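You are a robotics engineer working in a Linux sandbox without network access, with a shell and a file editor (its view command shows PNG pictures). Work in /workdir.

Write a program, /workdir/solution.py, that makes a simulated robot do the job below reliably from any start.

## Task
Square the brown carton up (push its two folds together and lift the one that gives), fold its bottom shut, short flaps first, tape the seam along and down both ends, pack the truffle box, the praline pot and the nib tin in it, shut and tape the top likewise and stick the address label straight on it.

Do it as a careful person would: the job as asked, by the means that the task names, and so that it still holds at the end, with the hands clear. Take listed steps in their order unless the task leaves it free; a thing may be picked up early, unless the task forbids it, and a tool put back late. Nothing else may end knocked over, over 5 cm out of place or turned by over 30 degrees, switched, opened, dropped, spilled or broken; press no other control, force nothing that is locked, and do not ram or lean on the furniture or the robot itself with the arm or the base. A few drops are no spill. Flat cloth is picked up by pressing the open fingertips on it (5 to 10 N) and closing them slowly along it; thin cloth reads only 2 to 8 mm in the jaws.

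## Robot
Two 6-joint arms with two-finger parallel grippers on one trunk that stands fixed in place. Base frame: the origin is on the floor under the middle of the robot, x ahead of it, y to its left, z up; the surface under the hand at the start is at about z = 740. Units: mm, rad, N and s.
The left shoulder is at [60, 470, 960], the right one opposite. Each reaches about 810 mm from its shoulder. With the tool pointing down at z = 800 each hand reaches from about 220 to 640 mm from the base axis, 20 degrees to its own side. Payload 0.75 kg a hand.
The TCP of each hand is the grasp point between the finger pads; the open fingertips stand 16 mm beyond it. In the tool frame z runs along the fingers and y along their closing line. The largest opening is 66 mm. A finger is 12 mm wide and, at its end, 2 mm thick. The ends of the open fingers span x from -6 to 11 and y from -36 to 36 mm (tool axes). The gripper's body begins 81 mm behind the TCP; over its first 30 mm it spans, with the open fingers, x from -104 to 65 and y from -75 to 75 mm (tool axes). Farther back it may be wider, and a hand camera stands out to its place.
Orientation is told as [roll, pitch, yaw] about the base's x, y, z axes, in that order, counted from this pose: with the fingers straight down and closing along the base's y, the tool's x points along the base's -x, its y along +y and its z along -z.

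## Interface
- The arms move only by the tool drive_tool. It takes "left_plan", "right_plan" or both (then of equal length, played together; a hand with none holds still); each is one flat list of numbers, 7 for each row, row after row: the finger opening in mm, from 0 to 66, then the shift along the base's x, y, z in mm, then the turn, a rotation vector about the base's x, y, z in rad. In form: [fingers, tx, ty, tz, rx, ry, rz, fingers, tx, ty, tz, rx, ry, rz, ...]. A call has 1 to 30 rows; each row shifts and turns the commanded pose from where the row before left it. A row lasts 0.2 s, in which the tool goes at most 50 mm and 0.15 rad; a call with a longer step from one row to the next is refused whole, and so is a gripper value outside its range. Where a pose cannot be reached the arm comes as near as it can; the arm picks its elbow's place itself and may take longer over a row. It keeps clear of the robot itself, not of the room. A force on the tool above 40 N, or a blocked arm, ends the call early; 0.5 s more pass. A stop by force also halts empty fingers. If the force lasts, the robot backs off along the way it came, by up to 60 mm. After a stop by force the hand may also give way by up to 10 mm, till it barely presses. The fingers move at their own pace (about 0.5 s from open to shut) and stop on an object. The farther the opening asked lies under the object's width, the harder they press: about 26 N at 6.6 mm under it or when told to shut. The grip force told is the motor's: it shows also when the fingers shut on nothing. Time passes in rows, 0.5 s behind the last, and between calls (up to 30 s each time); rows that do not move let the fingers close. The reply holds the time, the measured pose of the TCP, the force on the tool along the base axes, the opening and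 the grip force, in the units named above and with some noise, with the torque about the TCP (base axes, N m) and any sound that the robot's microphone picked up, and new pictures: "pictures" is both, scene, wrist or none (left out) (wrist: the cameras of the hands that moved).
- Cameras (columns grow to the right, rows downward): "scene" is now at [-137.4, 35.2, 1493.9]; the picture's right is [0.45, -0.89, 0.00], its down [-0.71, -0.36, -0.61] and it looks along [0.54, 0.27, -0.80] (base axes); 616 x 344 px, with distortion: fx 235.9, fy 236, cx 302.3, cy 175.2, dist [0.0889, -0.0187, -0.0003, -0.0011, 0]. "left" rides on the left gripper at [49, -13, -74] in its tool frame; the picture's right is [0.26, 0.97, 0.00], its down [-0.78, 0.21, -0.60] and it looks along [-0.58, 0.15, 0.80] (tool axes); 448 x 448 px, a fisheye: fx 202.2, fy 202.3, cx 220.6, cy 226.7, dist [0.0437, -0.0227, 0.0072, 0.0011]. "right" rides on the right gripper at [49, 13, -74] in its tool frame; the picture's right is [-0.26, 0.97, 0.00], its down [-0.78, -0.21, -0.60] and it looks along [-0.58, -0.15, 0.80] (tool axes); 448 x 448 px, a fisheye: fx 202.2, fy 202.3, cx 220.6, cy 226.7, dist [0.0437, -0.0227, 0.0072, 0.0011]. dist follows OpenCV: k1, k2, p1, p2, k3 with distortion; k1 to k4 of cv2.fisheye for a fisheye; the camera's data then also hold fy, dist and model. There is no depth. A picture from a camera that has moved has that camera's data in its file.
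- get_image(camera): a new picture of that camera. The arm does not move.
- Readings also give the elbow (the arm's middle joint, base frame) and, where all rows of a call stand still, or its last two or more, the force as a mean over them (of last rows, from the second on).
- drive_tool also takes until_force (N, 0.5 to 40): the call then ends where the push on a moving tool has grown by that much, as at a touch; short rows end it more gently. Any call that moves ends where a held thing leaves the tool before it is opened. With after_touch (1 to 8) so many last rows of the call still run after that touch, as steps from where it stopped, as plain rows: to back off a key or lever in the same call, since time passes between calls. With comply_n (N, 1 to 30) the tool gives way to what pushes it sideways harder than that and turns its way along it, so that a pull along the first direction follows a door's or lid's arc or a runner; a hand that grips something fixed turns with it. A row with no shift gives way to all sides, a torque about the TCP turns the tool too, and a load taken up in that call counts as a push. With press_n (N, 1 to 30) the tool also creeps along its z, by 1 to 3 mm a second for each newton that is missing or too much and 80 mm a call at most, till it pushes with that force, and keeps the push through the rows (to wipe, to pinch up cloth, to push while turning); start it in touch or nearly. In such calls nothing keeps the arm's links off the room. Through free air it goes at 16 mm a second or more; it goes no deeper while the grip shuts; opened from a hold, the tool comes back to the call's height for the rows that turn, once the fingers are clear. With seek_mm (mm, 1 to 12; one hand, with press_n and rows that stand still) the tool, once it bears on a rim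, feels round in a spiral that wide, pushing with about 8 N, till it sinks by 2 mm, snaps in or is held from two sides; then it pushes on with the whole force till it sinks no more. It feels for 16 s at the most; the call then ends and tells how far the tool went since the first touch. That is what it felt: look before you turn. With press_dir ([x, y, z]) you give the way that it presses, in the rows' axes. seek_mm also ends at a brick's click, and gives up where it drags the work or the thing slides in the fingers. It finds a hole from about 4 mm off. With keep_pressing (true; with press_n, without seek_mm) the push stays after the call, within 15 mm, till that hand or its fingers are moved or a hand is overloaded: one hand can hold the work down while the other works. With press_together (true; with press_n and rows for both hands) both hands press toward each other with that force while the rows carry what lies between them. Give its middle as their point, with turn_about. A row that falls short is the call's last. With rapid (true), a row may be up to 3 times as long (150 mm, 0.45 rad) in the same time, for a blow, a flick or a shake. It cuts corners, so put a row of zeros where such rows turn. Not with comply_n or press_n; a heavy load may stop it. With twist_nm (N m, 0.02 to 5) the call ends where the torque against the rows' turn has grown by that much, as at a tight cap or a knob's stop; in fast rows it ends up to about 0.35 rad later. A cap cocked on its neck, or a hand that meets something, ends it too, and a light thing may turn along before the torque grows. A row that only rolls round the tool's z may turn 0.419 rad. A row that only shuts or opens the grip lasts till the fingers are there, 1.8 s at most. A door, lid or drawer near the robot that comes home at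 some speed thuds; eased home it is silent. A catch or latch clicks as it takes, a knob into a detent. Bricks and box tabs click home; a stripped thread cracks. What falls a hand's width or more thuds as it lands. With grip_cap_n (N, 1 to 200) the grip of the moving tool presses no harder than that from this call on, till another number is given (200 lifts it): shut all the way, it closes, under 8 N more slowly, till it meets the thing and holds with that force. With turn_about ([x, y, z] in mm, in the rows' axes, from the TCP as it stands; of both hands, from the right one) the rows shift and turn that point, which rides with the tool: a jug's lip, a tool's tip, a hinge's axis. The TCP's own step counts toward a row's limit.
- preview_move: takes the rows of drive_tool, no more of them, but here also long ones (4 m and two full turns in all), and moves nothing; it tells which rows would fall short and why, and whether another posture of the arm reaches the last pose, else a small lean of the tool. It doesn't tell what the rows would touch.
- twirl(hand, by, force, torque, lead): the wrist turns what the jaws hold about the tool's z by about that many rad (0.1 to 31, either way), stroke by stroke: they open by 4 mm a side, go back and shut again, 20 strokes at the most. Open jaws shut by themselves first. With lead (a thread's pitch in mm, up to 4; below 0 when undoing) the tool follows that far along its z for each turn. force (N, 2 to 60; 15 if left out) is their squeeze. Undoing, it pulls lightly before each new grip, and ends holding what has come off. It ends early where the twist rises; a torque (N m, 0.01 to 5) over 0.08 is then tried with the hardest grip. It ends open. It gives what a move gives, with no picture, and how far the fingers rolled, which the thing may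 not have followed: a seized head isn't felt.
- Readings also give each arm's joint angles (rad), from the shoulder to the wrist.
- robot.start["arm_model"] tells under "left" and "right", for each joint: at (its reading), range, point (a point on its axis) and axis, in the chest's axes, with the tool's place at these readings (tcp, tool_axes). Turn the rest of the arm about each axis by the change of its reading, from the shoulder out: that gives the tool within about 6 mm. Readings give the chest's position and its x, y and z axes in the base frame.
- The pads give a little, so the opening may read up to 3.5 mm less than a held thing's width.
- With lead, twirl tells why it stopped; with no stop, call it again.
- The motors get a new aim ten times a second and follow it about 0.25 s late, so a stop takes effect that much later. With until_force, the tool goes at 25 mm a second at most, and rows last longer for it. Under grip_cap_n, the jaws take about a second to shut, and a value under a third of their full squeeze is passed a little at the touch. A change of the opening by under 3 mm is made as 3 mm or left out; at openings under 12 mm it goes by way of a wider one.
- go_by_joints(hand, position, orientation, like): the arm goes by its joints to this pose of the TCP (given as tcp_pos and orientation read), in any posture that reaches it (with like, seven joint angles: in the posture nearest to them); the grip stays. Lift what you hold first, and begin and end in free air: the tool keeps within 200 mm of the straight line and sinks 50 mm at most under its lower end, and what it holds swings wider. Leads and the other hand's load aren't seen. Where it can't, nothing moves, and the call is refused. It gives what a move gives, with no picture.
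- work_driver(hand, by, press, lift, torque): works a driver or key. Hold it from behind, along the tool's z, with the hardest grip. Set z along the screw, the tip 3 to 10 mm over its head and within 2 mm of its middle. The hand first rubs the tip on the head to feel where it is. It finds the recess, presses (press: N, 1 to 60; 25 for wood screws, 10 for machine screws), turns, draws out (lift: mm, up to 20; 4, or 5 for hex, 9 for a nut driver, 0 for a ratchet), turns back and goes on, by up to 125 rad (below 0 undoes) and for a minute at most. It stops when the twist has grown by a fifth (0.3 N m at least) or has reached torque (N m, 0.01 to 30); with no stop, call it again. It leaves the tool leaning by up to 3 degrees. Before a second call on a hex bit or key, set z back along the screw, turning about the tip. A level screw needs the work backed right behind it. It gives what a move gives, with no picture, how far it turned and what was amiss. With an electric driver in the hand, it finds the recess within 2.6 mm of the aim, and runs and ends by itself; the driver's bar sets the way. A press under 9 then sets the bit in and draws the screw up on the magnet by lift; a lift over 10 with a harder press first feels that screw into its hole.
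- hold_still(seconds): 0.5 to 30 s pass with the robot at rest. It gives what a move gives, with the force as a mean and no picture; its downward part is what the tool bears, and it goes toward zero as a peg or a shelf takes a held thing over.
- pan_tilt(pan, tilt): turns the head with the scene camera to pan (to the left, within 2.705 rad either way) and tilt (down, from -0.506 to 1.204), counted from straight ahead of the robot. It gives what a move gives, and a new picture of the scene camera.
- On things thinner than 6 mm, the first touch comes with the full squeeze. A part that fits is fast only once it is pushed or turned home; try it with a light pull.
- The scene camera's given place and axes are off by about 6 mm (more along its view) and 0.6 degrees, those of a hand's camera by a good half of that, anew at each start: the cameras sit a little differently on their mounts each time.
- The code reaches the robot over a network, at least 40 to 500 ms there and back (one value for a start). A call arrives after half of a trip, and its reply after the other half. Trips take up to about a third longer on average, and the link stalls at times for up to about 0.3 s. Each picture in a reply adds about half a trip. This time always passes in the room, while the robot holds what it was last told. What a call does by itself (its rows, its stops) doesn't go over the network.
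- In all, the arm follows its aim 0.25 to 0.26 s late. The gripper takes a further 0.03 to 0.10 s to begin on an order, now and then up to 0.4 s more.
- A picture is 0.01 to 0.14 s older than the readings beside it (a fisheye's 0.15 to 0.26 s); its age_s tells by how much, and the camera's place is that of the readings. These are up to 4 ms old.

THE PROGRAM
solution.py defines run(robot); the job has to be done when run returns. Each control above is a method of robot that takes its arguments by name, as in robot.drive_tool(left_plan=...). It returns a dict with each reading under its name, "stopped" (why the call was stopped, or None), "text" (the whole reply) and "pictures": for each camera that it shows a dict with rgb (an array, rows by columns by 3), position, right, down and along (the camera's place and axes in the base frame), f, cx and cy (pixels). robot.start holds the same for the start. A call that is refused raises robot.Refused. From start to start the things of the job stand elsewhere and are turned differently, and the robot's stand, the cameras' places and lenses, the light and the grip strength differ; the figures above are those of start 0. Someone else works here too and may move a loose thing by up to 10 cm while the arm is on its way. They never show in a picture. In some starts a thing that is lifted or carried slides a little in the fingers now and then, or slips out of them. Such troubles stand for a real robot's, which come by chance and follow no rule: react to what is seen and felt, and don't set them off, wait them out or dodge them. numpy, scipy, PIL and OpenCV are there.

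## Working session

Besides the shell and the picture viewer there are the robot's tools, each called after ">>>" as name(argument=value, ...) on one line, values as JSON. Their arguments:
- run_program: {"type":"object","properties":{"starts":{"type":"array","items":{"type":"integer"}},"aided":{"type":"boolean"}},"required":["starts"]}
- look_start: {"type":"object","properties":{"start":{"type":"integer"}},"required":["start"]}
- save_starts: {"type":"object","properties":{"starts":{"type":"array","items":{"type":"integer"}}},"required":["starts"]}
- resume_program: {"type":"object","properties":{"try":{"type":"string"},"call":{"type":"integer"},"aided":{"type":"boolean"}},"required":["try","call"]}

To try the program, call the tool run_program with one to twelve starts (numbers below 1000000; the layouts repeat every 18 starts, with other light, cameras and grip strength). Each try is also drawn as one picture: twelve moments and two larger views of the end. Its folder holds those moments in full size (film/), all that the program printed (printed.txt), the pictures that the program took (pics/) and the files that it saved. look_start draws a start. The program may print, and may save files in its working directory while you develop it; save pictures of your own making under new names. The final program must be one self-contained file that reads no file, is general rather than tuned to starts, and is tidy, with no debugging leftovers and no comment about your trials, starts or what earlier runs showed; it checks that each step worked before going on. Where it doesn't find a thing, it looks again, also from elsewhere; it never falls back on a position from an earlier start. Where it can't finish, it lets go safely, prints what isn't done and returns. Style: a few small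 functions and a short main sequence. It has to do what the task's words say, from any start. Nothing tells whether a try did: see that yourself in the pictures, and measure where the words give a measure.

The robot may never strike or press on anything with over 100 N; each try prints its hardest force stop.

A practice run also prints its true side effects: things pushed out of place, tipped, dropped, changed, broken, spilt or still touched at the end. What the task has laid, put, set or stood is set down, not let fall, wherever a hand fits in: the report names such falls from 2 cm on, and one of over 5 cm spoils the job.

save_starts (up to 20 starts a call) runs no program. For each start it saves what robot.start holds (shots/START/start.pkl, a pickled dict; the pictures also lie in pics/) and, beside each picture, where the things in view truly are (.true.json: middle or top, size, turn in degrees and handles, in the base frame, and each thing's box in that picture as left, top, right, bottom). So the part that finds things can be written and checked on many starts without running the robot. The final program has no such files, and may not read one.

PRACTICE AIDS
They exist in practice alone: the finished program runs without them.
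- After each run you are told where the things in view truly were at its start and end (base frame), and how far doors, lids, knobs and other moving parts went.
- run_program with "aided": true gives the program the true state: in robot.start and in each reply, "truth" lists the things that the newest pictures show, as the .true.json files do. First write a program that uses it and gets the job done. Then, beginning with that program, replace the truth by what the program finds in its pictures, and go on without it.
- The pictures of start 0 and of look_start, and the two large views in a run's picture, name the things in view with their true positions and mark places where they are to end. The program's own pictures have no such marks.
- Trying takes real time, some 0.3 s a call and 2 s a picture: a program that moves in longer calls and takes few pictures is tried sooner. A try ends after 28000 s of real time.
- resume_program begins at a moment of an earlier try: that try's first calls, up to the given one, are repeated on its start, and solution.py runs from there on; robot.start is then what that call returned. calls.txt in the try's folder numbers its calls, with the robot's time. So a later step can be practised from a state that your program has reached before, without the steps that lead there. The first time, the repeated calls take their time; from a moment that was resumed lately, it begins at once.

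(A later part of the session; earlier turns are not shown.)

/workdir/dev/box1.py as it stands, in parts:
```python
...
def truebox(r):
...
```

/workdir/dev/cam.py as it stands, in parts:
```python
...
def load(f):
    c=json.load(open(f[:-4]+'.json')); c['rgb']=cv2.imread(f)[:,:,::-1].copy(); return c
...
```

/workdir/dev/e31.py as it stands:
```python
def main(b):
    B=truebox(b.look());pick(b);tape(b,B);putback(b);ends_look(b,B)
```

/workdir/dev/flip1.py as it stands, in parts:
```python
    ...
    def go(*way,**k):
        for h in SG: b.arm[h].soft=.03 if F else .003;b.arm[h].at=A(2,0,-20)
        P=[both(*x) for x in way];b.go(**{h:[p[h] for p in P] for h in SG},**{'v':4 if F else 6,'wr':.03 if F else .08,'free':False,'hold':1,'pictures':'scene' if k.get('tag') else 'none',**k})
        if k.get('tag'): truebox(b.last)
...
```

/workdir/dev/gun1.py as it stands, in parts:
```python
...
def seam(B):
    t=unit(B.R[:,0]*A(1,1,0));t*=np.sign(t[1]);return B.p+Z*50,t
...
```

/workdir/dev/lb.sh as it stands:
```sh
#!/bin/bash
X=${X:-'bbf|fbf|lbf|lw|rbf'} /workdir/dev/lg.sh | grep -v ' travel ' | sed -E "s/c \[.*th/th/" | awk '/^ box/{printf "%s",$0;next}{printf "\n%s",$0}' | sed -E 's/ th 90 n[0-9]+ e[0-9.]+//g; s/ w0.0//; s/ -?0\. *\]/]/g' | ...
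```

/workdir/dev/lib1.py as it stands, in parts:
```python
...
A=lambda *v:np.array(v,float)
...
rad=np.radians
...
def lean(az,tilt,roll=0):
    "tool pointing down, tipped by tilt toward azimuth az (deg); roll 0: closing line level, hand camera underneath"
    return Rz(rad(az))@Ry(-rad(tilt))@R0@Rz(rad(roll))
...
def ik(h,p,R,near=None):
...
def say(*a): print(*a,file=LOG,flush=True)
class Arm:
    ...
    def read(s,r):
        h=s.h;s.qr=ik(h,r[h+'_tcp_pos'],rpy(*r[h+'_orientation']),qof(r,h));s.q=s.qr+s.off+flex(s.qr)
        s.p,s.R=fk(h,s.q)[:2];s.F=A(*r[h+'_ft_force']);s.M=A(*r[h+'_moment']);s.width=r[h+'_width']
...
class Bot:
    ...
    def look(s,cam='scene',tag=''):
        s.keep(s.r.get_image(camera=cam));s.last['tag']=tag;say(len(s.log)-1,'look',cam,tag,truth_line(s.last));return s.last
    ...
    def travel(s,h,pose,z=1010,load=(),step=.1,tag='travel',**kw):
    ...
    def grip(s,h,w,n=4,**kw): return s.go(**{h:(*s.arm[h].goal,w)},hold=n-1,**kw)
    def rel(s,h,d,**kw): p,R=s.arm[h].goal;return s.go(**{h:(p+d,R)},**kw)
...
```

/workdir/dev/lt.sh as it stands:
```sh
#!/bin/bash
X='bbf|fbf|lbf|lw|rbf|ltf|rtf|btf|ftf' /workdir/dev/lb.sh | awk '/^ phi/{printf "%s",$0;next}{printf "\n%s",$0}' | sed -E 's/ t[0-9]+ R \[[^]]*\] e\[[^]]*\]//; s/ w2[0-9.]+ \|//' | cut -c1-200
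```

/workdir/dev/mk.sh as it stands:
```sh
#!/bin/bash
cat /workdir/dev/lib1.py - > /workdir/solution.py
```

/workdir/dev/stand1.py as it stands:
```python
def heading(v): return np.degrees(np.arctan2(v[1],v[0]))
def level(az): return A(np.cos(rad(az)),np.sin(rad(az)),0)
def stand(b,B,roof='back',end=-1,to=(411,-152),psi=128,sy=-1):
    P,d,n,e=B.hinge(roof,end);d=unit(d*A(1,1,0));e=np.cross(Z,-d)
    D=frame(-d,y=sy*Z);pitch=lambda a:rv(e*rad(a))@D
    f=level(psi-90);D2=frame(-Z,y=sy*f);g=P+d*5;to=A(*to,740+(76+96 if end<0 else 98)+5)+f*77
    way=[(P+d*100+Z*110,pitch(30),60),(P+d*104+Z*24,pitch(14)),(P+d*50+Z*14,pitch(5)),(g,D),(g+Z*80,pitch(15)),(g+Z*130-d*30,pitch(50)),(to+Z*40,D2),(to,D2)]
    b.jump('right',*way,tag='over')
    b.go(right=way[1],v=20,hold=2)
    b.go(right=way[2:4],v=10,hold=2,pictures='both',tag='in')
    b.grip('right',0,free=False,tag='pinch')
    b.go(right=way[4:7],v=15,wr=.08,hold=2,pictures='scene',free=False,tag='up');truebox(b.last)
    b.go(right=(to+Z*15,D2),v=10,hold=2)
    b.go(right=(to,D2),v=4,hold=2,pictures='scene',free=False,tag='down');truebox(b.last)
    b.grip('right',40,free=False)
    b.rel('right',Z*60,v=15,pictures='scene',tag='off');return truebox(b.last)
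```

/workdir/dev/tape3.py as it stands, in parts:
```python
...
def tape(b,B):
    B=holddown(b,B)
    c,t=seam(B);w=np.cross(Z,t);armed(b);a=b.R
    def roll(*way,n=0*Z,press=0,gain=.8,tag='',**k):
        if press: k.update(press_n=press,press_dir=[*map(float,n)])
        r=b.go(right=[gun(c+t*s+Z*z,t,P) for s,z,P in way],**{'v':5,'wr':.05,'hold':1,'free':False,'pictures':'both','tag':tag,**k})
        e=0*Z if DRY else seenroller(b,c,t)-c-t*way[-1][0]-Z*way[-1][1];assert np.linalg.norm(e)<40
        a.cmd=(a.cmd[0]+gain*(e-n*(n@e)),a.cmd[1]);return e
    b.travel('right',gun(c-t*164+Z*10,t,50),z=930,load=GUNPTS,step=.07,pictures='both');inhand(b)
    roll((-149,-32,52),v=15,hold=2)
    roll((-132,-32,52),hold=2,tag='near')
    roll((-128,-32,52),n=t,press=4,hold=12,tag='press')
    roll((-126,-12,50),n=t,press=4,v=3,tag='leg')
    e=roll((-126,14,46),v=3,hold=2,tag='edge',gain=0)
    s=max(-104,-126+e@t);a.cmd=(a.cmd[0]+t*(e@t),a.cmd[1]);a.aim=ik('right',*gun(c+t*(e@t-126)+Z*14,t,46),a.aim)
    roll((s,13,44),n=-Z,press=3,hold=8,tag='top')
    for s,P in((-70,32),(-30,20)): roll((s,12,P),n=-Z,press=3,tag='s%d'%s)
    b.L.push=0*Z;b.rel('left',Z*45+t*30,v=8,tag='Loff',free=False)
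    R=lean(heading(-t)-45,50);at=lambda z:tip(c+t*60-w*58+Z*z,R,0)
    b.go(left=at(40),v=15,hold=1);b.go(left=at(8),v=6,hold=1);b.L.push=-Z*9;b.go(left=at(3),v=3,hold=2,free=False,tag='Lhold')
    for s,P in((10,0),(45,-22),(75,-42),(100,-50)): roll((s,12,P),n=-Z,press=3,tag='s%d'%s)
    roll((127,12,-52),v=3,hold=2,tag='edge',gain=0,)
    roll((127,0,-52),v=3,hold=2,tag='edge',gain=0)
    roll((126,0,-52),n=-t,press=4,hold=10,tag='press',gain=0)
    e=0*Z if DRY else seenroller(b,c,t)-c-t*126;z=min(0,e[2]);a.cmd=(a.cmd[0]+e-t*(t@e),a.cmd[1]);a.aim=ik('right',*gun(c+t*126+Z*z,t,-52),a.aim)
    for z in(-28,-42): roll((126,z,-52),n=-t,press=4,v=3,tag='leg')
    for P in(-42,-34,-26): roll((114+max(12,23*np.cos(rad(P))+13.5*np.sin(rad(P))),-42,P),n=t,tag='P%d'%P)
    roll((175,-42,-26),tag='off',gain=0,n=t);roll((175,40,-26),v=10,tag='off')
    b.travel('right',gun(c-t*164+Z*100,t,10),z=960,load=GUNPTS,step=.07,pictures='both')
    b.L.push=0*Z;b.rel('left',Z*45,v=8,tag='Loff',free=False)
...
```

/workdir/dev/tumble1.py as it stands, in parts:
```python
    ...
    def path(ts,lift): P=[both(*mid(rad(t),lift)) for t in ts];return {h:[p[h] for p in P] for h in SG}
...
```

>>> resume_program(try="055_start0", call=360, aided=true)

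```text
start 0: the program ran to its end; ended at 924 s after 36 calls; force stops 0; side effects: order box front top is still touched; order gun is still touched; picture: runs/060_start0/film.png
truly, at the start (base frame, mm): truffle box middle [578.0, 88.0, 757.0], turned 3.0 degrees; brown carton inside top [438.0, -55.0, 818.0], turned -90.0 degrees; praline pot middle [405.0, 134.0, 773.0], turned 6.0 degrees; nib tin middle [380.0, 346.0, 776.0], turned 5.0 degrees; address label middle [615.0, 200.0, 815.0], turned -90.0 degrees; brown carton left bottom flap middle [398.0, -20.0, 748.0], turned to 0.0 degrees (shut 90.0, open 0.0); brown carton front bottom flap middle [394.0, -55.0, 742.0], turned to 0.0 degrees (shut 90.0, open 0.0); brown carton back bottom flap middle [394.0, -205.0, 751.0], turned to 0.0 degrees (shut 90.0, open 0.0); brown carton left wall middle [480.0, -20.0, 748.0], turned to 2.0 degrees (shut 90.0, open 0.0); brown carton back wall middle [480.0, -205.0, 751.0], turned to 178.0 degrees (shut 90.0, open 0.0); brown carton left top flap middle [562.0, -20.0, 748.0], turned to 0.0 degrees (shut 90.0, open 0.0); brown carton front top flap middle [566.0, -55.0, 742.0], turned to 0.0 degrees (shut 90.0, open 0.0)
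truly, at the end (base frame, mm): brown carton middle [451.0, -111.0, 790.0], turned -54.0 degrees; address label middle [615.0, 200.0, 815.0], turned -90.0 degrees; red tape gun middle [250.0, 33.0, 940.0], turned -55.0 degrees; brown carton left top flap middle [347.0, -96.0, 834.0], turned to 90.0 degrees (shut 90.0, open 0.0); brown carton front top flap middle [420.0, -133.0, 838.0], turned to 90.3 degrees (shut 90.0, open 0.0); brown carton left wall middle [324.0, -65.0, 790.0], turned to 89.5 degrees (shut 90.0, open 0.0); brown carton back top flap middle [358.0, -179.0, 838.0], turned to 90.3 degrees (shut 90.0, open 0.0); brown carton back wall middle [327.0, -201.0, 790.0], turned to 90.5 degrees (shut 90.0, open 0.0); brown carton right wall middle [454.0, -247.0, 790.0], turned to 89.5 degrees (shut 90.0, open 0.0); label feeder middle [641.0, 200.0, 777.0], turned -90.0 degrees
truly, parts that move: brown carton left bottom flap turns from 90 (shut) to 0 (open) degrees: 0 at the start, 0 to 0 on the way, 0 at the end; brown carton front bottom flap turns from 90 (shut) to 0 (open) degrees: 0 at the start, 0 to 0 on the way, 0 at the end; brown carton back bottom flap turns from 90 (shut) to 0 (open) degrees: 0 at the start, 0 to 0 on the way, 0 at the end; brown carton left wall turns from 90 (shut) to 0 (open) degrees: 2 at the start, 2 to 89.5 on the way, 89.5 at the end; brown carton back wall turns from 90 (shut) to 0 (open) degrees: 178 at the start, 90.5 to 178 on the way, 90.5 at the end; brown carton left top flap turns from 90 (shut) to 0 (open) degrees: 0 at the start, 0 to 90 on the way, 90 at the end; brown carton front top flap turns from 90 (shut) to 0 (open) degrees: 0 at the start, 0 to 90.3 on the way, 90.3 at the end; brown carton right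 top flap turns from 90 (shut) to 0 (open) degrees: 87.5 at the start, 87.5 to 90 on the way, 90 at the end
```

```bash
cd /workdir && dev/lt.sh | tail -n 42 | cut -c1-150
```

```text
16 hold t857 L [ 376 -137 854] e[-0.8 2.1 0.4] 1.0d F[ 0 3 16] w65.5 | box [ 389. -156. 790.] a [-0.58 0.81]
 gun c in tool [ 26.51 -13.44 37.7 ] expect [ 26.36 -12.5 35.23] gam 53.4 yaw 0.3 M [-0.12 -0.1 -0.03]
20 1.0d F[ 0 -1 -2] phi 52 s,z [-150. -31.] lat -2.3 M 0.10 fk [-150. -29. -2.]
21 near 1.2d F[10 -3 -9] phi 52 s,z [-132. -37.] lat -1.5 M 0.14 fk [-132. -32.]
 >> heard: rip
22 press 1.7d F[12 -7 -7] phi 51 s,z [-126. -34.] lat -1.7 M 0.44 fk [-125. -30.]
 >> heard: rip
23 leg 2.0d F[11 -6 -8] phi 47 s,z [-126. -17.] lat 2.8 M 0.49 fk [-123. -9. 3.]
 >> heard: rip
24 edge 1.4d F[ 5 -1 -8] phi 45 s,z [-108. 16.] lat -0.5 M 0.04 fk [-106. 24. -1.]
25 top 2.2d F[ 3 -1 -1] phi 45 s,z [-99. 12.] lat -1.9 M -0.39 fk [-100. 15. -5.]
 >> heard: rip, rip
26 s-70 5.2d F[ 8 -1 3] phi 41 s,z [-54. 11.] lat -5.4 M -1.20 fk [-65. -1. -9.]
 >> heard: rip, rip
27 s-30 4.7d F[ 6 -1 5] phi 28 s,z [-27. 10.] lat 2.5 M -0.98 fk [-40. 1. -3.]
28 Loff t897 L [ 361 -115 894] e[ 1.2 -0.2 -4.2] 0.5d F[ 4 -10 -3] w65.5 | 
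29 t899 L [404 -58 888] e[ 0.9 3.6 -2.6] 0.7d F[-8 7 1] | 
30 t901 L [404 -62 859] e[ 0.6 -0.3 0.4] 0.3d F[ 3 -1 4] | 
31 Lhold t903 L [405 -59 854] e[1.7 2.4 1. ] 2.8d F[-3 3 20] | 
 >> heard: rip, rip
32 s10 2.4d F[-2 -4 1] phi 5 s,z [ 3. 11.] lat 8.6 M -0.40 fk [-13. 6. -1.]
33 s45 3.9d F[-2 -6 0] phi -25 s,z [17. 11.] lat -2.8 M -0.09 fk [14. 8. -7.]
 >> heard: rip, rip
34 s75 5.1d F[ 0 -8 -1] phi -47 s,z [65. 12.] lat 0.1 M 0.02 fk [64. 7. -7.]
 >> heard: rip
35 s100 6.5d F[ 2 -6 4] phi -63 s,z [83. 12.] lat -2.0 M 0.71 fk [94. -7. -9.]
 >> heard: rip
36 edge 4.4d F[ 0 -13 -4] phi -53 s,z [151. -25.] lat 5.7 M -0.45 fk [145. -24. -1.]
Traceback (most recent call last):
 File "solution.py", line 179, in run
 try: main(b)
 ~~~~^^^
 File "solution.py", line 372, in main
 B=truebox(b.look());pick(b);tape(b,B);putback(b);ends_look(b,B)
 ~~~~^^^^^
 File "solution.py", line 328, in tape
 roll((127,12,-52),v=3,hold=2,tag='edge',gain=0,)
 ~~~~^^^^^^^^^^^^^^^^^^^^^^^^^^^^^^^^^^^^^^^^^^^^
 File "solution.py", line 313, in roll
 e=0*Z if DRY else seenroller(b,c,t)-c-t*way[-1][0]-Z*way[-1][1];assert np.linalg.norm(e)<40
 ^^^^^^^^^^^^^^^^^^^^
AssertionError
```

```bash
cd /workdir
python3 - <<'E'
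s=open('/workdir/dev/tape3.py').read()
a=s.index("    roll((s,13,44)");b=s.index("    b.L.push=0*Z;b.rel('left',Z*45+t*30")
s=s[:a]+"""    roll((-106,16,0),wr=.08,hold=2,tag='turn')
    roll((-104,13,0),n=-Z,press=1,hold=10,tag='top')
    for s,P in((-70,-8),(-30,-12)): roll((s,12,P),n=-Z,press=1,tag='s%d'%s)
"""+s[b:]
a=s.index("    for s,P in((10,0)");b=s.index("    roll((126,0,-52),n=-t")
s=s[:a]+"""    for s,P in((20,-12),(70,-12),(95,-12),(108,-12)): roll((s,12,P),n=-Z,press=1,tag='s%d'%s)
    roll((108,34,-12),hold=2,tag='lift',gain=1)
    roll((112,18,-12),hold=2,tag='lift')
    roll((120,18,-52),wr=.08,hold=2,tag='turn')
    roll((130,14,-52),(131,-2,-52),hold=2,tag='edge')
"""+s[b:]
open('/workdir/dev/tape3.py','w').write(s)
E
cat dev/box1.py dev/stand1.py dev/fold1.py dev/gun1.py dev/tape3.py dev/flip1.py dev/e31.py | dev/mk.sh; Q=1 python3 dev/dry.py 055 -1 | tail -45 | cut -c1-150
```

```text
      q [ 1.13  0.85  1.16 -0.5   0.29  0.6 ] [-0.18  0.51  1.49  1.03  1.33 -0.89]
      q [ 1.13  0.85  1.16 -0.5   0.29  0.6 ] [ 0.38 -0.04  1.82  0.21  0.75 -0.35]
      q [ 1.13  0.85  1.16 -0.5   0.29  0.6 ] [ 0.38 -0.04  1.82  0.21  0.75 -0.35]
      q [ 1.13  0.85  1.16 -0.5   0.29  0.6 ] [ 0.39 -0.04  1.83  0.21  0.74 -0.34]
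      q [ 1.13  0.85  1.16 -0.5   0.29  0.6 ] [ 0.63 -0.07  1.86 -0.18  0.72  0.07]
      q [ 1.13  0.85  1.16 -0.5   0.29  0.6 ] [ 0.82 -0.05  1.84 -0.42  0.78  0.35]
      q [ 1.14  0.68  1.33 -0.51  0.3   0.62] [ 0.82 -0.05  1.84 -0.42  0.78  0.35]
      q [ 0.8   0.77  1.19  0.97  0.84 -1.49] [ 0.82 -0.05  1.84 -0.42  0.78  0.35]
      q [ 0.8   0.82  1.21  1.03  0.81 -1.57] [ 0.82 -0.05  1.84 -0.42  0.78  0.35]
      q [ 0.8   0.83  1.21  1.03  0.8  -1.58] [ 0.82 -0.05  1.84 -0.42  0.78  0.35]
      q [ 0.8   0.83  1.21  1.03  0.8  -1.58] [ 0.96 -0.01  1.79 -0.5   0.85  0.51]
      q [ 0.8   0.83  1.21  1.03  0.8  -1.58] [ 1.09  0.06  1.71 -0.55  0.93  0.64]
      q [ 0.8   0.83  1.21  1.03  0.8  -1.58] [ 1.15  0.1   1.66 -0.57  0.97  0.69]
      q [ 0.8   0.83  1.21  1.03  0.8  -1.58] [ 1.18  0.12  1.63 -0.58  0.99  0.72]
      q [ 0.8   0.83  1.21  1.03  0.8  -1.58] [ 1.18  0.11  1.57 -0.56  1.05  0.67]
      q [ 0.8   0.83  1.21  1.03  0.8  -1.58] [ 1.19  0.12  1.6  -0.58  1.01  0.71]
      q [ 0.8   0.83  1.21  1.03  0.8  -1.58] [ 1.54  0.75  0.95 -1.04  1.64  0.63]
      q [ 0.8   0.83  1.21  1.03  0.8  -1.58] [ 1.55  0.8   0.92 -1.03  1.64  0.65]
      q [ 0.8   0.83  1.21  1.03  0.8  -1.58] [ 1.55  0.78  0.95 -1.03  1.63  0.66]
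      q [ 0.8   0.83  1.21  1.03  0.8  -1.58] [ 1.55  0.81  1.   -1.03  1.6   0.72]
      q [ 0.8   0.83  1.21  1.03  0.8  -1.58] [ 1.55  0.82  1.02 -1.03  1.58  0.75]
      q [ 0.8   0.83  1.21  1.03  0.8  -1.58] [ 1.49  0.64  1.22 -0.95  1.42  0.84]
      q [ 0.8   0.83  1.21  1.03  0.8  -1.58] [ 1.44  0.5   1.37 -0.88  1.29  0.88]
      q [ 0.8   0.83  1.21  1.03  0.8  -1.58] [ 1.37  0.38  1.5  -0.82  1.15  0.9 ]
      q [ 0.8   0.83  1.21  1.03  0.8  -1.58] [ 1.44  0.49  1.32 -0.8   1.25  0.9 ]
      q [ 0.8   0.83  1.21  1.03  0.8  -1.58] [ 1.44  0.46  1.1  -0.75  1.43  0.72]
      q [ 0.8   0.83  1.21  1.03  0.8  -1.58] [ 0.08  0.09  1.42  0.48  1.17 -0.56]
      q [ 0.8   0.83  1.21  1.03  0.8  -1.58] [ 0.08  0.09  1.42  0.48  1.17 -0.56]
      q [ 0.8   0.83  1.21  1.03  0.8  -1.58] [ 0.08  0.09  1.42  0.48  1.17 -0.56]
      q [ 0.8   0.76  1.18  0.96  0.85 -1.47] [ 0.08  0.09  1.42  0.48  1.17 -0.56]
      q [ 0.8   0.76  1.18  0.96  0.85 -1.47] [-0.2   0.08  2.46  2.33  0.41  0.54]
      q [ 0.8   0.76  1.18  0.96  0.85 -1.47] [-0.2   0.08  2.46  2.33  0.41  0.54]
      q [ 0.8   0.76  1.18  0.96  0.85 -1.47] [-0.2   0.08  2.46  2.33  0.41  0.54]
      q [ 0.8   0.76  1.18  0.96  0.85 -1.47] [-0.2   0.43  2.46  2.67  0.7   0.14]
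      q [ 0.8   0.76  1.18  0.96  0.85 -1.47] [-0.2   0.52  2.45  2.71  0.77  0.09]
      q [ 0.8   0.76  1.18  0.96  0.85 -1.47] [-0.2   0.56  2.44  2.72  0.8   0.07]
      q [ 0.8   0.76  1.18  0.96  0.85 -1.47] [-0.2   0.56  2.44  2.72  0.8   0.07]
      q [ 0.8   0.76  1.18  0.96  0.85 -1.47] [-0.2   0.24  2.48  2.54  0.55  0.3 ]
      q [ 1.26  0.39  1.77 -0.64  0.54  1.05] [-0.2   0.24  2.48  2.54  0.55  0.3 ]
      q [ 1.26  0.39  1.77 -0.64  0.54  1.05] [-0.2   0.24  2.48  2.54  0.55  0.3 ]
      q [ 1.26  0.39  1.77 -0.64  0.54  1.05] [-0.2   0.24  2.48  2.54  0.55  0.3 ]
      q [ 1.26  0.39  1.77 -0.64  0.54  1.05] [ 0.13  0.66  1.29  0.53  1.52 -2.18]
      q [ 1.26  0.39  1.77 -0.64  0.54  1.05] [ 0.13  0.66  1.29  0.53  1.52 -2.18]
      q [ 1.26  0.39  1.77 -0.64  0.54  1.05] [ 0.13  0.66  1.29  0.53  1.52 -2.18]
ok
```

>>> resume_program(try="055_start0", call=360, aided=true)

```text
start 0: the program ran to its end; ended at 1001 s after 67 calls; force stops 0; side effects: none; picture: runs/061_start0/film.png
truly, at the start (base frame, mm): truffle box middle [578.0, 88.0, 757.0], turned 3.0 degrees; brown carton inside top [438.0, -55.0, 818.0], turned -90.0 degrees; praline pot middle [405.0, 134.0, 773.0], turned 6.0 degrees; nib tin middle [380.0, 346.0, 776.0], turned 5.0 degrees; address label middle [615.0, 200.0, 815.0], turned -90.0 degrees; brown carton left bottom flap middle [398.0, -20.0, 748.0], turned to 0.0 degrees (shut 90.0, open 0.0); brown carton front bottom flap middle [394.0, -55.0, 742.0], turned to 0.0 degrees (shut 90.0, open 0.0); brown carton back bottom flap middle [394.0, -205.0, 751.0], turned to 0.0 degrees (shut 90.0, open 0.0); brown carton left wall middle [480.0, -20.0, 748.0], turned to 2.0 degrees (shut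 90.0, open 0.0); brown carton back wall middle [480.0, -205.0, 751.0], turned to 178.0 degrees (shut 90.0, open 0.0); brown carton left top flap middle [562.0, -20.0, 748.0], turned to 0.0 degrees (shut 90.0, open 0.0); brown carton front top flap middle [566.0, -55.0, 742.0], turned to 0.0 degrees (shut 90.0, open 0.0)
truly, at the end (base frame, mm): brown carton middle [451.0, -111.0, 790.0], turned -54.0 degrees; address label middle [615.0, 200.0, 815.0], turned -90.0 degrees; brown carton right wall middle [454.0, -247.0, 790.0], turned to 89.5 degrees (shut 90.0, open 0.0); brown carton right top flap middle [432.0, -216.0, 834.0], turned to 90.0 degrees (shut 90.0, open 0.0); brown carton left wall middle [324.0, -65.0, 790.0], turned to 89.5 degrees (shut 90.0, open 0.0); brown carton left top flap middle [347.0, -96.0, 834.0], turned to 89.9 degrees (shut 90.0, open 0.0); brown carton back top flap middle [358.0, -179.0, 838.0], turned to 90.2 degrees (shut 90.0, open 0.0); brown carton front top flap middle [420.0, -133.0, 838.0], turned to 90.3 degrees (shut 90.0, open 0.0); red tape gun middle [509.0, -464.0, 769.0], turned 9.0 degrees; brown carton back wall middle [327.0, -201.0, 790.0], turned to 90.5 degrees (shut 90.0, open 0.0); leaflet middle [889.0, -160.0, 873.0], turned -90.0 degrees; label feeder middle [641.0, 200.0, 777.0], turned -90.0 degrees
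truly, parts that move: brown carton left bottom flap turns from 90 (shut) to 0 (open) degrees: 0 at the start, 0 to 0 on the way, 0 at the end; brown carton front bottom flap turns from 90 (shut) to 0 (open) degrees: 0 at the start, 0 to 90 on the way, 90 at the end; brown carton back bottom flap turns from 90 (shut) to 0 (open) degrees: 0 at the start, 0 to 90 on the way, 90 at the end; brown carton left wall turns from 90 (shut) to 0 (open) degrees: 2 at the start, 2 to 89.5 on the way, 89.5 at the end; brown carton back wall turns from 90 (shut) to 0 (open) degrees: 178 at the start, 90.5 to 178 on the way, 90.5 at the end; brown carton left top flap turns from 90 (shut) to 0 (open) degrees: 0 at the start, 0 to 90 on the way, 89.9 at the end; brown carton front top flap turns from 90 (shut) to 0 (open) degrees: 0 at the start, 0 to 90.3 on the way, 90.3 at the end; brown carton right top flap turns from 90 (shut) to 0 (open) degrees: 87.5 at the start, 87.5 to 90 on the way, 90 at the end
```

```bash
cd /workdir && dev/lt.sh | tail -n 62 | cut -c1-150 | sed -E 's/ F\[[^]]*\]//'; cat dev/show.py
```

```text
6 0.4d w50.4 | 
7 grip 0.3d 
8 lift 1.1d 
9 lift 0.7d
 gun c in tool [ 27.48 -25.22 31.02] expect [ 26.36 -12.5 35.23] gam 53.3 yaw 0.0 M [-0.2 0.13 -0.03]
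12 t852 L [ 377 -140 890] e[ 0.2 -0.3 3.3] 0.2d w66.0 | 
13 t853 L [ 377 -139 872] e[-0.2 0.7 -0.3] 0.6d w66.0 | 
14 t855 L [ 374 -138 858] e[-2.7 1. -2.3] 1.0d w66.0 | 
15 t856 L [ 376 -137 854] e[-1.5 2.1 0.5] 1.1d w66.0 | 
16 hold t857 L [ 376 -138 854] e[-1.5 2. 0.5] 1.1d w66.0 | box [ 389. -156. 790.] a [-0.58 0.81]
 gun c in tool [ 26.85 -13.9 36.91] expect [ 26.36 -12.5 35.23] gam 52.8 yaw 0.8 M [-0.08 -0.09 -0.03]
20 0.9d phi 52 s,z [-149. -33.] lat -2.9 M 0.13 fk [-150. -30. -3.]
21 near 1.2d phi 52 s,z [-132. -36.] lat 1.2 M 0.11 fk [-132. -32.]
 >> heard: rip
22 press 1.7d phi 51 s,z [-126. -33.] lat -1.9 M 0.43 fk [-125. -29. -2.]
 >> heard: rip
23 leg 2.0d phi 47 s,z [-126. -18.] lat 0.6 M 0.49 fk [-124. -9. 1.]
 >> heard: rip
24 edge 1.6d phi 45 s,z [-109. 16.] lat 0.1 M 0.11 fk [-106. 24. -1.]
26 turn 1.7d phi -3 s,z [-114. 24.] lat 6.9 M -0.20 fk [-110. 23. 4.]
27 top 2.2d phi -3 s,z [-106. 17.] lat -1.4 M -0.15 fk [-102. 16. -5.]
 >> heard: rip
28 s-70 2.5d phi -11 s,z [-75. 11.] lat -2.1 M -0.17 fk [-70. 10. -5.]
 >> heard: rip, rip
29 s-30 4.1d phi -16 s,z [-38. 12.] lat -5.1 M 0.16 fk [-36. 9. -9.]
30 Loff t904 L [ 360 -113 892] e[-0.2 2.4 -6.3] 0.7d w66.0 | 
31 t906 L [403 -59 886] e[-0.6 2.8 -4. ] 0.8d | 
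32 t908 L [405 -63 860] e[ 1.2 -1.3 1.3] 0.2d | 
33 Lhold t910 L [405 -59 854] e[1.2 2.6 0.9] 3.0d | 
 >> heard: rip, rip
34 s20 4.1d phi -16 s,z [17. 12.] lat -0.7 M 0.14 fk [21. 10. -7.]
 >> heard: rip, rip
35 s70 4.2d phi -16 s,z [69. 12.] lat -2.4 M 0.10 fk [73. 10. -8.]
 >> heard: rip
36 s95 4.0d phi -16 s,z [94. 11.] lat 0.5 M 0.20 fk [97. 10. -5.]
37 s108 2.4d phi -14 s,z [122. 3.] lat 8.2 M -0.24 fk [124. 2.]
38 lift 2.3d phi -13 s,z [111. 19.] lat 5.9 M -0.20 fk [110. 18.]
39 lift 2.6d phi -13 s,z [110. 21.] lat -1.6 M -0.17 fk [108. 19. -9.]
40 turn 4.3d phi -54 s,z [121. 27.] lat 1.9 M -0.42 fk [118. 26. -7.]
41 edge 4.3d phi -55 s,z [130. 1.] lat -4.9 M -0.16 fk [127. -0. -12.]
 >> heard: rip
42 press 4.0d phi -52 s,z [124. -8.] lat -0.3 M -0.53 fk [118. -4. -6.] phi -52 s,z [124. -8.] lat -0.3 M -0.53 fk [118. -4. -6.]
 >> heard: rip
43 leg 4.0d phi -49 s,z [124. -37.] lat -2.1 M -0.82 fk [112. -29. -7.]
 >> heard: rip
44 leg 4.0d phi -48 s,z [125. -49.] lat 1.7 M -0.95 fk [112. -40. -5.]
 >> heard: snap, rip, snap, rip, snap
45 P-42 3.0d phi -37 s,z [127. -37.] lat -0.6 M -0.74 fk [113. -30. -6.]
46 P-34 2.8d phi -29 s,z [130. -37.] lat 0.3 M -0.82 fk [115. -32. -6.]
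47 P-26 2.1d phi -21 s,z [134. -39.] lat 0.8 M -0.78 fk [118. -36. -5.]
48 off 3.0d phi -25 s,z [147. -42.] lat -5.0 M -0.25 fk [136. -39. -9.]
49 off 3.2d phi -25 s,z [147. 39.] lat -5.0 M -0.20 fk [136. 43. -8.]
53 Loff t962 L [401 -61 892] e[-2. 0.8 -6. ] 0.7d | 
57 1.4d
 gun c in tool [ 31.74 -21.86 34.22] expect [ 26.36 -12.5 35.23] gam 53.7 yaw -0.0 M [-0.14 0.28 0.06]
58 0.6d 
59 down 0.3d 
60 0.7d w49.7 | 
61 off 0.6d w49.7 |
{'name': 'red tape gun', 'centre': [509.0, -464.0, 769.0], 'size': [307.0, 125.0, 58.0], 'yaw': 9.0, 'tilt': 0, 'foot_top_z': [740.0, 798.0], 'handles
64 end t991 L [276 -2 886] e[-3. -0.8 0.6] 0.5d w66.0 |
67 end 0.6d w65.8 |
# show.py run [cam] [idx...] : montage of logged pictures (scene cropped round the work)
import sys,glob,pickle,cv2,numpy as np
sys.path.insert(0,'/workdir/dev')
from cam import proj
import os
run=sorted(glob.glob('/workdir/runs/*'+sys.argv[1]+'*'))[-1] if sys.argv[1]!='-' else sorted(glob.glob('/workdir/runs/*'))[-1]
cams=sys.argv[2].split(',') if len(sys.argv)>2 else ['scene'];idx=[int(a) for a in sys.argv[3:]]
L=pickle.load(open(run+'/log.pkl','rb'));ims=[];S=int(os.environ.get('S',390));W=int(os.environ.get('W',85))
for i,r in enumerate(L):
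    if (idx and i not in idx) or (not idx and i==0): continue
    for cam in cams:
        c=(r.get('pictures') or {}).get(cam)
        if c is None: continue
        im=c['rgb'][:,:,::-1]
        if cam=='scene':
            u=proj(c,eval(os.environ.get('C','[400,-120,850]')));im=cv2.getRectSubPix(np.ascontiguousarray(im),(2*W,2*W),(float(u[0]),float(u[1])))
        im=cv2.resize(im,(S,S),interpolation=cv2.INTER_CUBIC);cv2.putText(im,'%d %s %s'%(i,cam[0],r.get('tag','')),(3,14),0,.5,(0,255,255),1);ims.append(im)
cols=min(len(ims),int(os.environ.get('N',4)))
while len(ims)%cols: ims.append(ims[0]*0)
cv2.imwrite('/tmp/m.png',np.vstack([np.hstack(ims[i:i+cols]) for i in range(0,len(ims),cols)]))
```

```bash
cd /workdir && S=448 N=3 python3 dev/show.py - left,right 64 67 && cp /tmp/m.png /tmp/m1.png && S=448 N=3 python3 dev/show.py - right 22 29 35 42 44 47
```

```text
(no output)
```

View /tmp/m1.png

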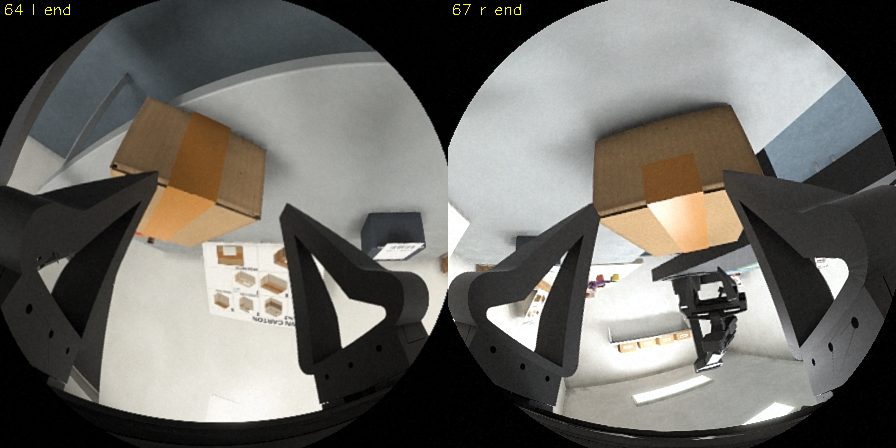

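View /tmp/m.png

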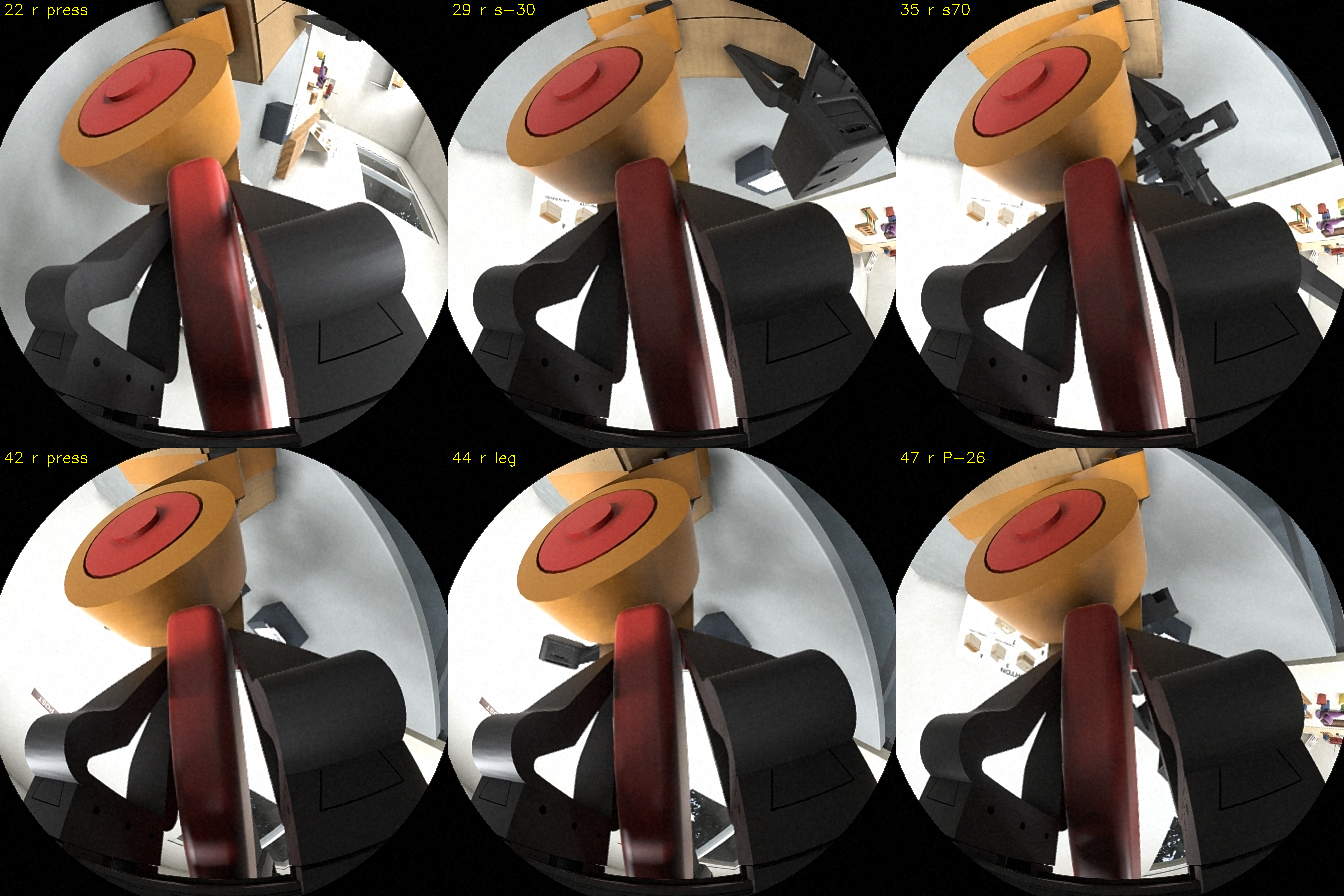

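```bash
cd /workdir
ls runs/061_start0 runs/061_start0/film; tail -3 runs/061_start0/calls.txt | cut -c1-100; python3 -c "
import cv2;im=cv2.imread('runs/061_start0/film.png');print(im.shape)
h=im.shape[0];cv2.imwrite('/tmp/m.png',im[int(h*.55):])"; python3 -c "
import json,glob
for f in glob.glob('shots/0/pics/*scene*.true.json'):
    d=json.load(open(f));d=d if isinstance(d,list) else d.get('things',d)
    for t in d:
        if 'label' in t['name']: print(t)"
```

```text
runs/061_start0:
calls.txt
film
film.png
log.pkl
log.txt
pics
printed.txt
solution.py

runs/061_start0/film:
00_824s.png
01_844s.png
02_875s.png
03_884s.png
04_899s.png
05_915s.png
06_923s.png
07_935s.png
08_941s.png
09_948s.png
10_982s.png
11_1001s.png
425 997.3 s drive_tool
426 1000.3 s drive_tool
427 1001.3 s drive_tool
(1000, 1280, 3)
{'name': 'address label', 'centre': [615.0, 200.0, 815.0], 'size': [76.0, 114.0, 0.0], 'yaw': -90.0, 'tilt': 0, 'foot_top_z': [814.0, 816.0], 'box': [333, 121, 360, 144]}
```

View /tmp/m.png

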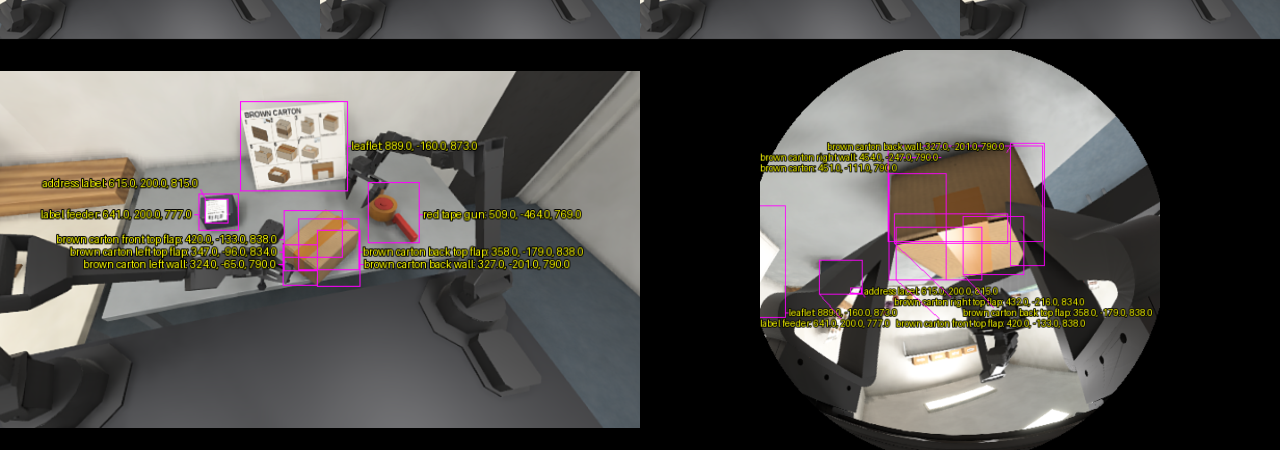

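```bash
cd /workdir && cat dev/layouts.py | head -20; cat > /tmp/l.py <<'E'
import sys,json,glob;sys.path.insert(0,'dev')
from lib1 import *
for s in range(18):
    T={}
    for f in glob.glob('shots/%d/pics/*.true.json'%s):
        d=json.load(open(f));d=d if isinstance(d,list) else d.get('things',d)
        for t in d: T[t['name']]=t
    if 'address label' not in T: print(s,'none');continue
    l=T['address label'];az=l['yaw']+90;d=A(np.cos(rad(az)),np.sin(rad(az)),0);p=A(*l['centre'])-d*55
    near=[(n[:3],int((A(*T[n]['centre'])-p)@d),int((A(*T[n]['centre'])-p)@np.cross(Z,d))) for n in('truffle box','praline pot','nib tin') if n in T]
    print(s,p.round(),az,l['size'],*[ik('left',p,lean(az,70,r)) for r in(90,-90)],'wrist',(p-200*lean(az,70)[:,2]).round())
E
python3 /tmp/l.py
```

```text
import json,glob,numpy as np,cv2,pickle
ims=[]
for s in range(18):
    T={}
    for f in glob.glob('/workdir/shots/%d/pics/*.true.json'%s):
        d=json.load(open(f))
        for t in (d if isinstance(d,list) else d['things']): T[t['name']]=t
    im=np.full((230,400,3),255,np.uint8);P=lambda p:(int(190-p[1]*.3),int(280-p[0]*.3))
    for v in range(-600,900,100):
        cv2.line(im,P((v,-700)),P((v,700)),(200,200,200) if v!=400 else (255,150,150));cv2.line(im,P((0,v)),P((1000,v)),(225,225,225) if v else (255,150,150))
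    def box(c,yaw,a,b,col):
        u=np.array([np.cos(np.radians(yaw)),np.sin(np.radians(yaw))]);v=np.array([-u[1],u[0]])
        cv2.polylines(im,[np.array([P(np.array(c[:2])+i*u*a/2+j*v*b/2) for i,j in((1,1),(1,-1),(-1,-1),(-1,1))])],True,col,2)
    for n,col in(('truffle box',(0,0,255)),('praline pot',(0,160,255)),('nib tin',(160,160,0)),('address label',(0,0,0)),('red tape gun',(0,0,150)),('label feeder',(99,99,99))):
        if n in T: t=T[n];box(t['centre'],t['yaw'],*t['size'][:2],col)
    t=T['brown carton inside'];y=np.radians(t['yaw']);u=np.array([np.cos(y),np.sin(y)]);v=np.array([-u[1],u[0]])
    c=np.array(t['top'][:2])+v*42+u*75;box(c,t['yaw'],370,246,(50,100,150))
    cv2.putText(im,str(s),(3,14),0,.5,(0,0,0));ims.append(im)
    print(s,c.round(),t['yaw']+90,t['size'],[ (T[n]['centre'][:2],T[n]['yaw']) for n in('red tape gun',) if n in T],sorted(set(T)-{n for n in T if 'brown' in n}-{'truffle box','praline pot','nib tin','address label','red tape gun'}))
ims+=[ims[0]*0]*2
0 [560. 200. 815.] 0.0 [76.0, 114.0, 0.0] [ 0.71  0.76  1.81 -2.16  0.83  1.07] [ 0.71  0.76  1.81 -2.16  0.83 -2.07] wrist [372. 200. 883.]
1 [560. 200. 815.] 0.0 [76.0, 114.0, 0.0] [ 0.71  0.76  1.81 -2.16  0.83  1.07] [ 0.71  0.76  1.81 -2.16  0.83 -2.07] wrist [372. 200. 883.]
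2 [569. 292. 815.] -32.0 [76.0, 114.0, 0.0] [0.22 0.68 2.04 2.7  0.83 1.76] [ 0.22  0.68  2.04  2.7   0.83 -1.38] wrist [410. 392. 883.]
3 [593. 142. 815.] 29.0 [76.0, 114.0, 0.0] [ 0.85  1.14  0.95 -1.36  1.22  0.44] [ 0.85  1.14  0.95 -1.36  1.22 -2.7 ] wrist [429.  51. 883.]
4 [542.  12. 815.] 26.0 [76.0, 114.0, 0.0] [ 1.05  1.49  0.21 -1.23  1.46  0.1 ] [ 1.05  1.49  0.21 -1.23  1.46 -3.04] wrist [373. -70. 883.]
5 [636. 141. 815.] 36.0 [76.0, 114.0, 0.0] [ 0.8   1.49  0.21 -1.24  1.4   0.08] [ 0.8   1.49  0.21 -1.24  1.4  -3.06] wrist [483.  30. 883.]
6 [518.  36. 815.] 23.0 [76.0, 114.0, 0.0] [ 1.06  1.26  0.69 -1.28  1.35  0.33] [ 1.06  1.26  0.69 -1.28  1.35 -2.81] wrist [345. -38. 883.]
7 [585. 210. 815.] -16.0 [76.0, 114.0, 0.0] [ 0.54  0.74  1.85 -2.75  0.7   1.36] [ 0.54  0.74  1.85 -2.75  0.7  -1.78] wrist [404. 262. 883.]
8 [580. 159. 815.] 9.0 [76.0, 114.0, 0.0] [ 0.79  0.89  1.49 -1.78  0.9   0.78] [ 0.79  0.89  1.49 -1.78  0.9  -2.37] wrist [394. 130. 883.]
9 [422. 256. 815.] 4.0 [76.0, 114.0, 0.0] [ 0.91  0.59  2.32 -2.07  1.1   1.35] [ 0.91  0.59  2.32 -2.07  1.1  -1.79] wrist [235. 243. 883.]
10 [510. 150. 815.] 0.0 [76.0, 114.0, 0.0] [ 0.88  0.76  1.8  -1.98  0.91  1.01] [ 0.88  0.76  1.8  -1.98  0.91 -2.13] wrist [322. 150. 883.]
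11 [560. 150. 815.] 0.0 [76.0, 114.0, 0.0] [ 0.8   0.83  1.65 -1.99  0.83  0.93] [ 0.8   0.83  1.65 -1.99  0.83 -2.21] wrist [372. 150. 883.]
12 [560. 200. 815.] 0.0 [76.0, 114.0, 0.0] [ 0.71  0.76  1.81 -2.16  0.83  1.07] [ 0.71  0.76  1.81 -2.16  0.83 -2.07] wrist [372. 200. 883.]
13 [567. 133. 815.] -15.0 [76.0, 114.0, 0.0] [ 0.72  0.8   1.71 -2.42  0.69  1.14] [ 0.72  0.8   1.71 -2.42  0.69 -2.  ] wrist [385. 182. 883.]
14 [585.  85. 815.] 20.0 [76.0, 114.0, 0.0] [ 0.91  1.18  0.85 -1.38  1.15  0.37] [ 0.91  1.18  0.85 -1.38  1.15 -2.77] wrist [409.  21. 883.]
15 [510. 150. 815.] 0.0 [76.0, 114.0, 0.0] [ 0.88  0.76  1.8  -1.98  0.91  1.01] [ 0.88  0.76  1.8  -1.98  0.91 -2.13] wrist [322. 150. 883.]
16 [560. 200. 815.] 0.0 [76.0, 114.0, 0.0] [ 0.71  0.76  1.81 -2.16  0.83  1.07] [ 0.71  0.76  1.81 -2.16  0.83 -2.07] wrist [372. 200. 883.]
17 [560. 200. 815.] 0.0 [76.0, 114.0, 0.0] [ 0.71  0.76  1.81 -2.16  0.83  1.07] [ 0.71  0.76  1.81 -2.16  0.83 -2.07] wrist [372. 200. 883.]
```

```bash
cd /workdir && cat > dev/label1.py <<'E'
def lab(b):
    t=b.T['address label'];say('    label',t['centre'],t['size'],t['yaw'],t.get('tilt'),t['foot_top_z'],'tool',(A(*t['centre'])-b.L.p)@b.L.R)
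def takelabel(b,tilt=72):
    l=b.T.get('address label',{'yaw':-90,'centre':(615,200,815)});az=l['yaw']+90;d=level(az);p=A(*l['centre'])-d*55;R=lean(az,tilt,90)
    b.travel('left',(p-d*60+Z*15,R,24),z=900,pictures='both',tag='near')
    b.go(left=(p-d*26+Z*2,R),v=10,hold=2,pictures='both',tag='near')
    b.go(left=(p+Z*2,R),v=5,hold=2,pictures='both',tag='in');lab(b)
    b.grip('left',0,free=False,pictures='both',tag='pinch');lab(b)
    for k in(15,35,70): b.rel('left',-d*k+Z*k/4,v=5,hold=1,free=False,pictures='both',tag='pull');lab(b)
    b.rel('left',Z*60,v=10,hold=1,pictures='both',tag='up');lab(b)
E
cat > dev/e33.py <<'E'
def main(b):
    B=truebox(b.look());c,t=seam(B)
    takelabel(b)
    b.travel('right',(c+A(130,-150,90),lean(100,60),66),z=900)
    R=lean(heading(-t),72,90)
    b.go(left=(c+t*150+Z*110,R),v=15,hold=1);b.go(left=(c+t*55+Z*90,R),v=15,hold=2,pictures='both',tag='over');lab(b);b.look('right')
E
cat dev/box1.py dev/stand1.py dev/fold1.py dev/gun1.py dev/label1.py dev/e33.py | dev/mk.sh; Q=1 python3 dev/dry.py 061 -1 | tail -20 | cut -c1-150
```

```text
      q [ 0.82  0.67  2.01 -2.13  0.97  1.16] [ 0.13  0.66  1.3   0.54  1.51 -2.19]
      q [ 0.82  0.67  2.01 -2.13  0.97  1.16] [ 0.13  0.66  1.3   0.54  1.51 -2.19]
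      q [ 0.76  0.74  1.9  -2.18  0.92  1.14] [ 0.13  0.66  1.3   0.54  1.51 -2.19]
      q [ 0.72  0.77  1.81 -2.19  0.87  1.1 ] [ 0.13  0.66  1.3   0.54  1.51 -2.19]
      q [ 0.72  0.77  1.81 -2.19  0.87  1.1 ] [ 0.13  0.66  1.3   0.54  1.51 -2.19]
      q [ 0.74  0.74  1.86 -2.18  0.9   1.11] [ 0.13  0.66  1.3   0.54  1.51 -2.19]
      q [ 0.8   0.68  1.98 -2.14  0.95  1.14] [ 0.13  0.66  1.3   0.54  1.51 -2.19]
      q [ 0.96  0.56  2.17 -2.02  1.04  1.18] [ 0.13  0.66  1.3   0.54  1.51 -2.19]
      q [ 0.96  0.37  2.19 -1.92  0.98  0.99] [ 0.13  0.66  1.3   0.54  1.51 -2.19]
      q [ 0.96  0.37  2.19 -1.92  0.98  0.99] [-0.01  0.62  1.43  1.02  1.48 -2.08]
      q [ 0.96  0.37  2.19 -1.92  0.98  0.99] [-0.01  0.62  1.43  1.02  1.48 -2.08]
      q [ 1.21  0.35  2.   -2.62  0.51  1.18] [-0.01  0.62  1.43  1.02  1.48 -2.08]
      q [ 1.16  0.62  1.58 -2.56  0.37  1.09] [-0.01  0.62  1.43  1.02  1.48 -2.08]
ok
```

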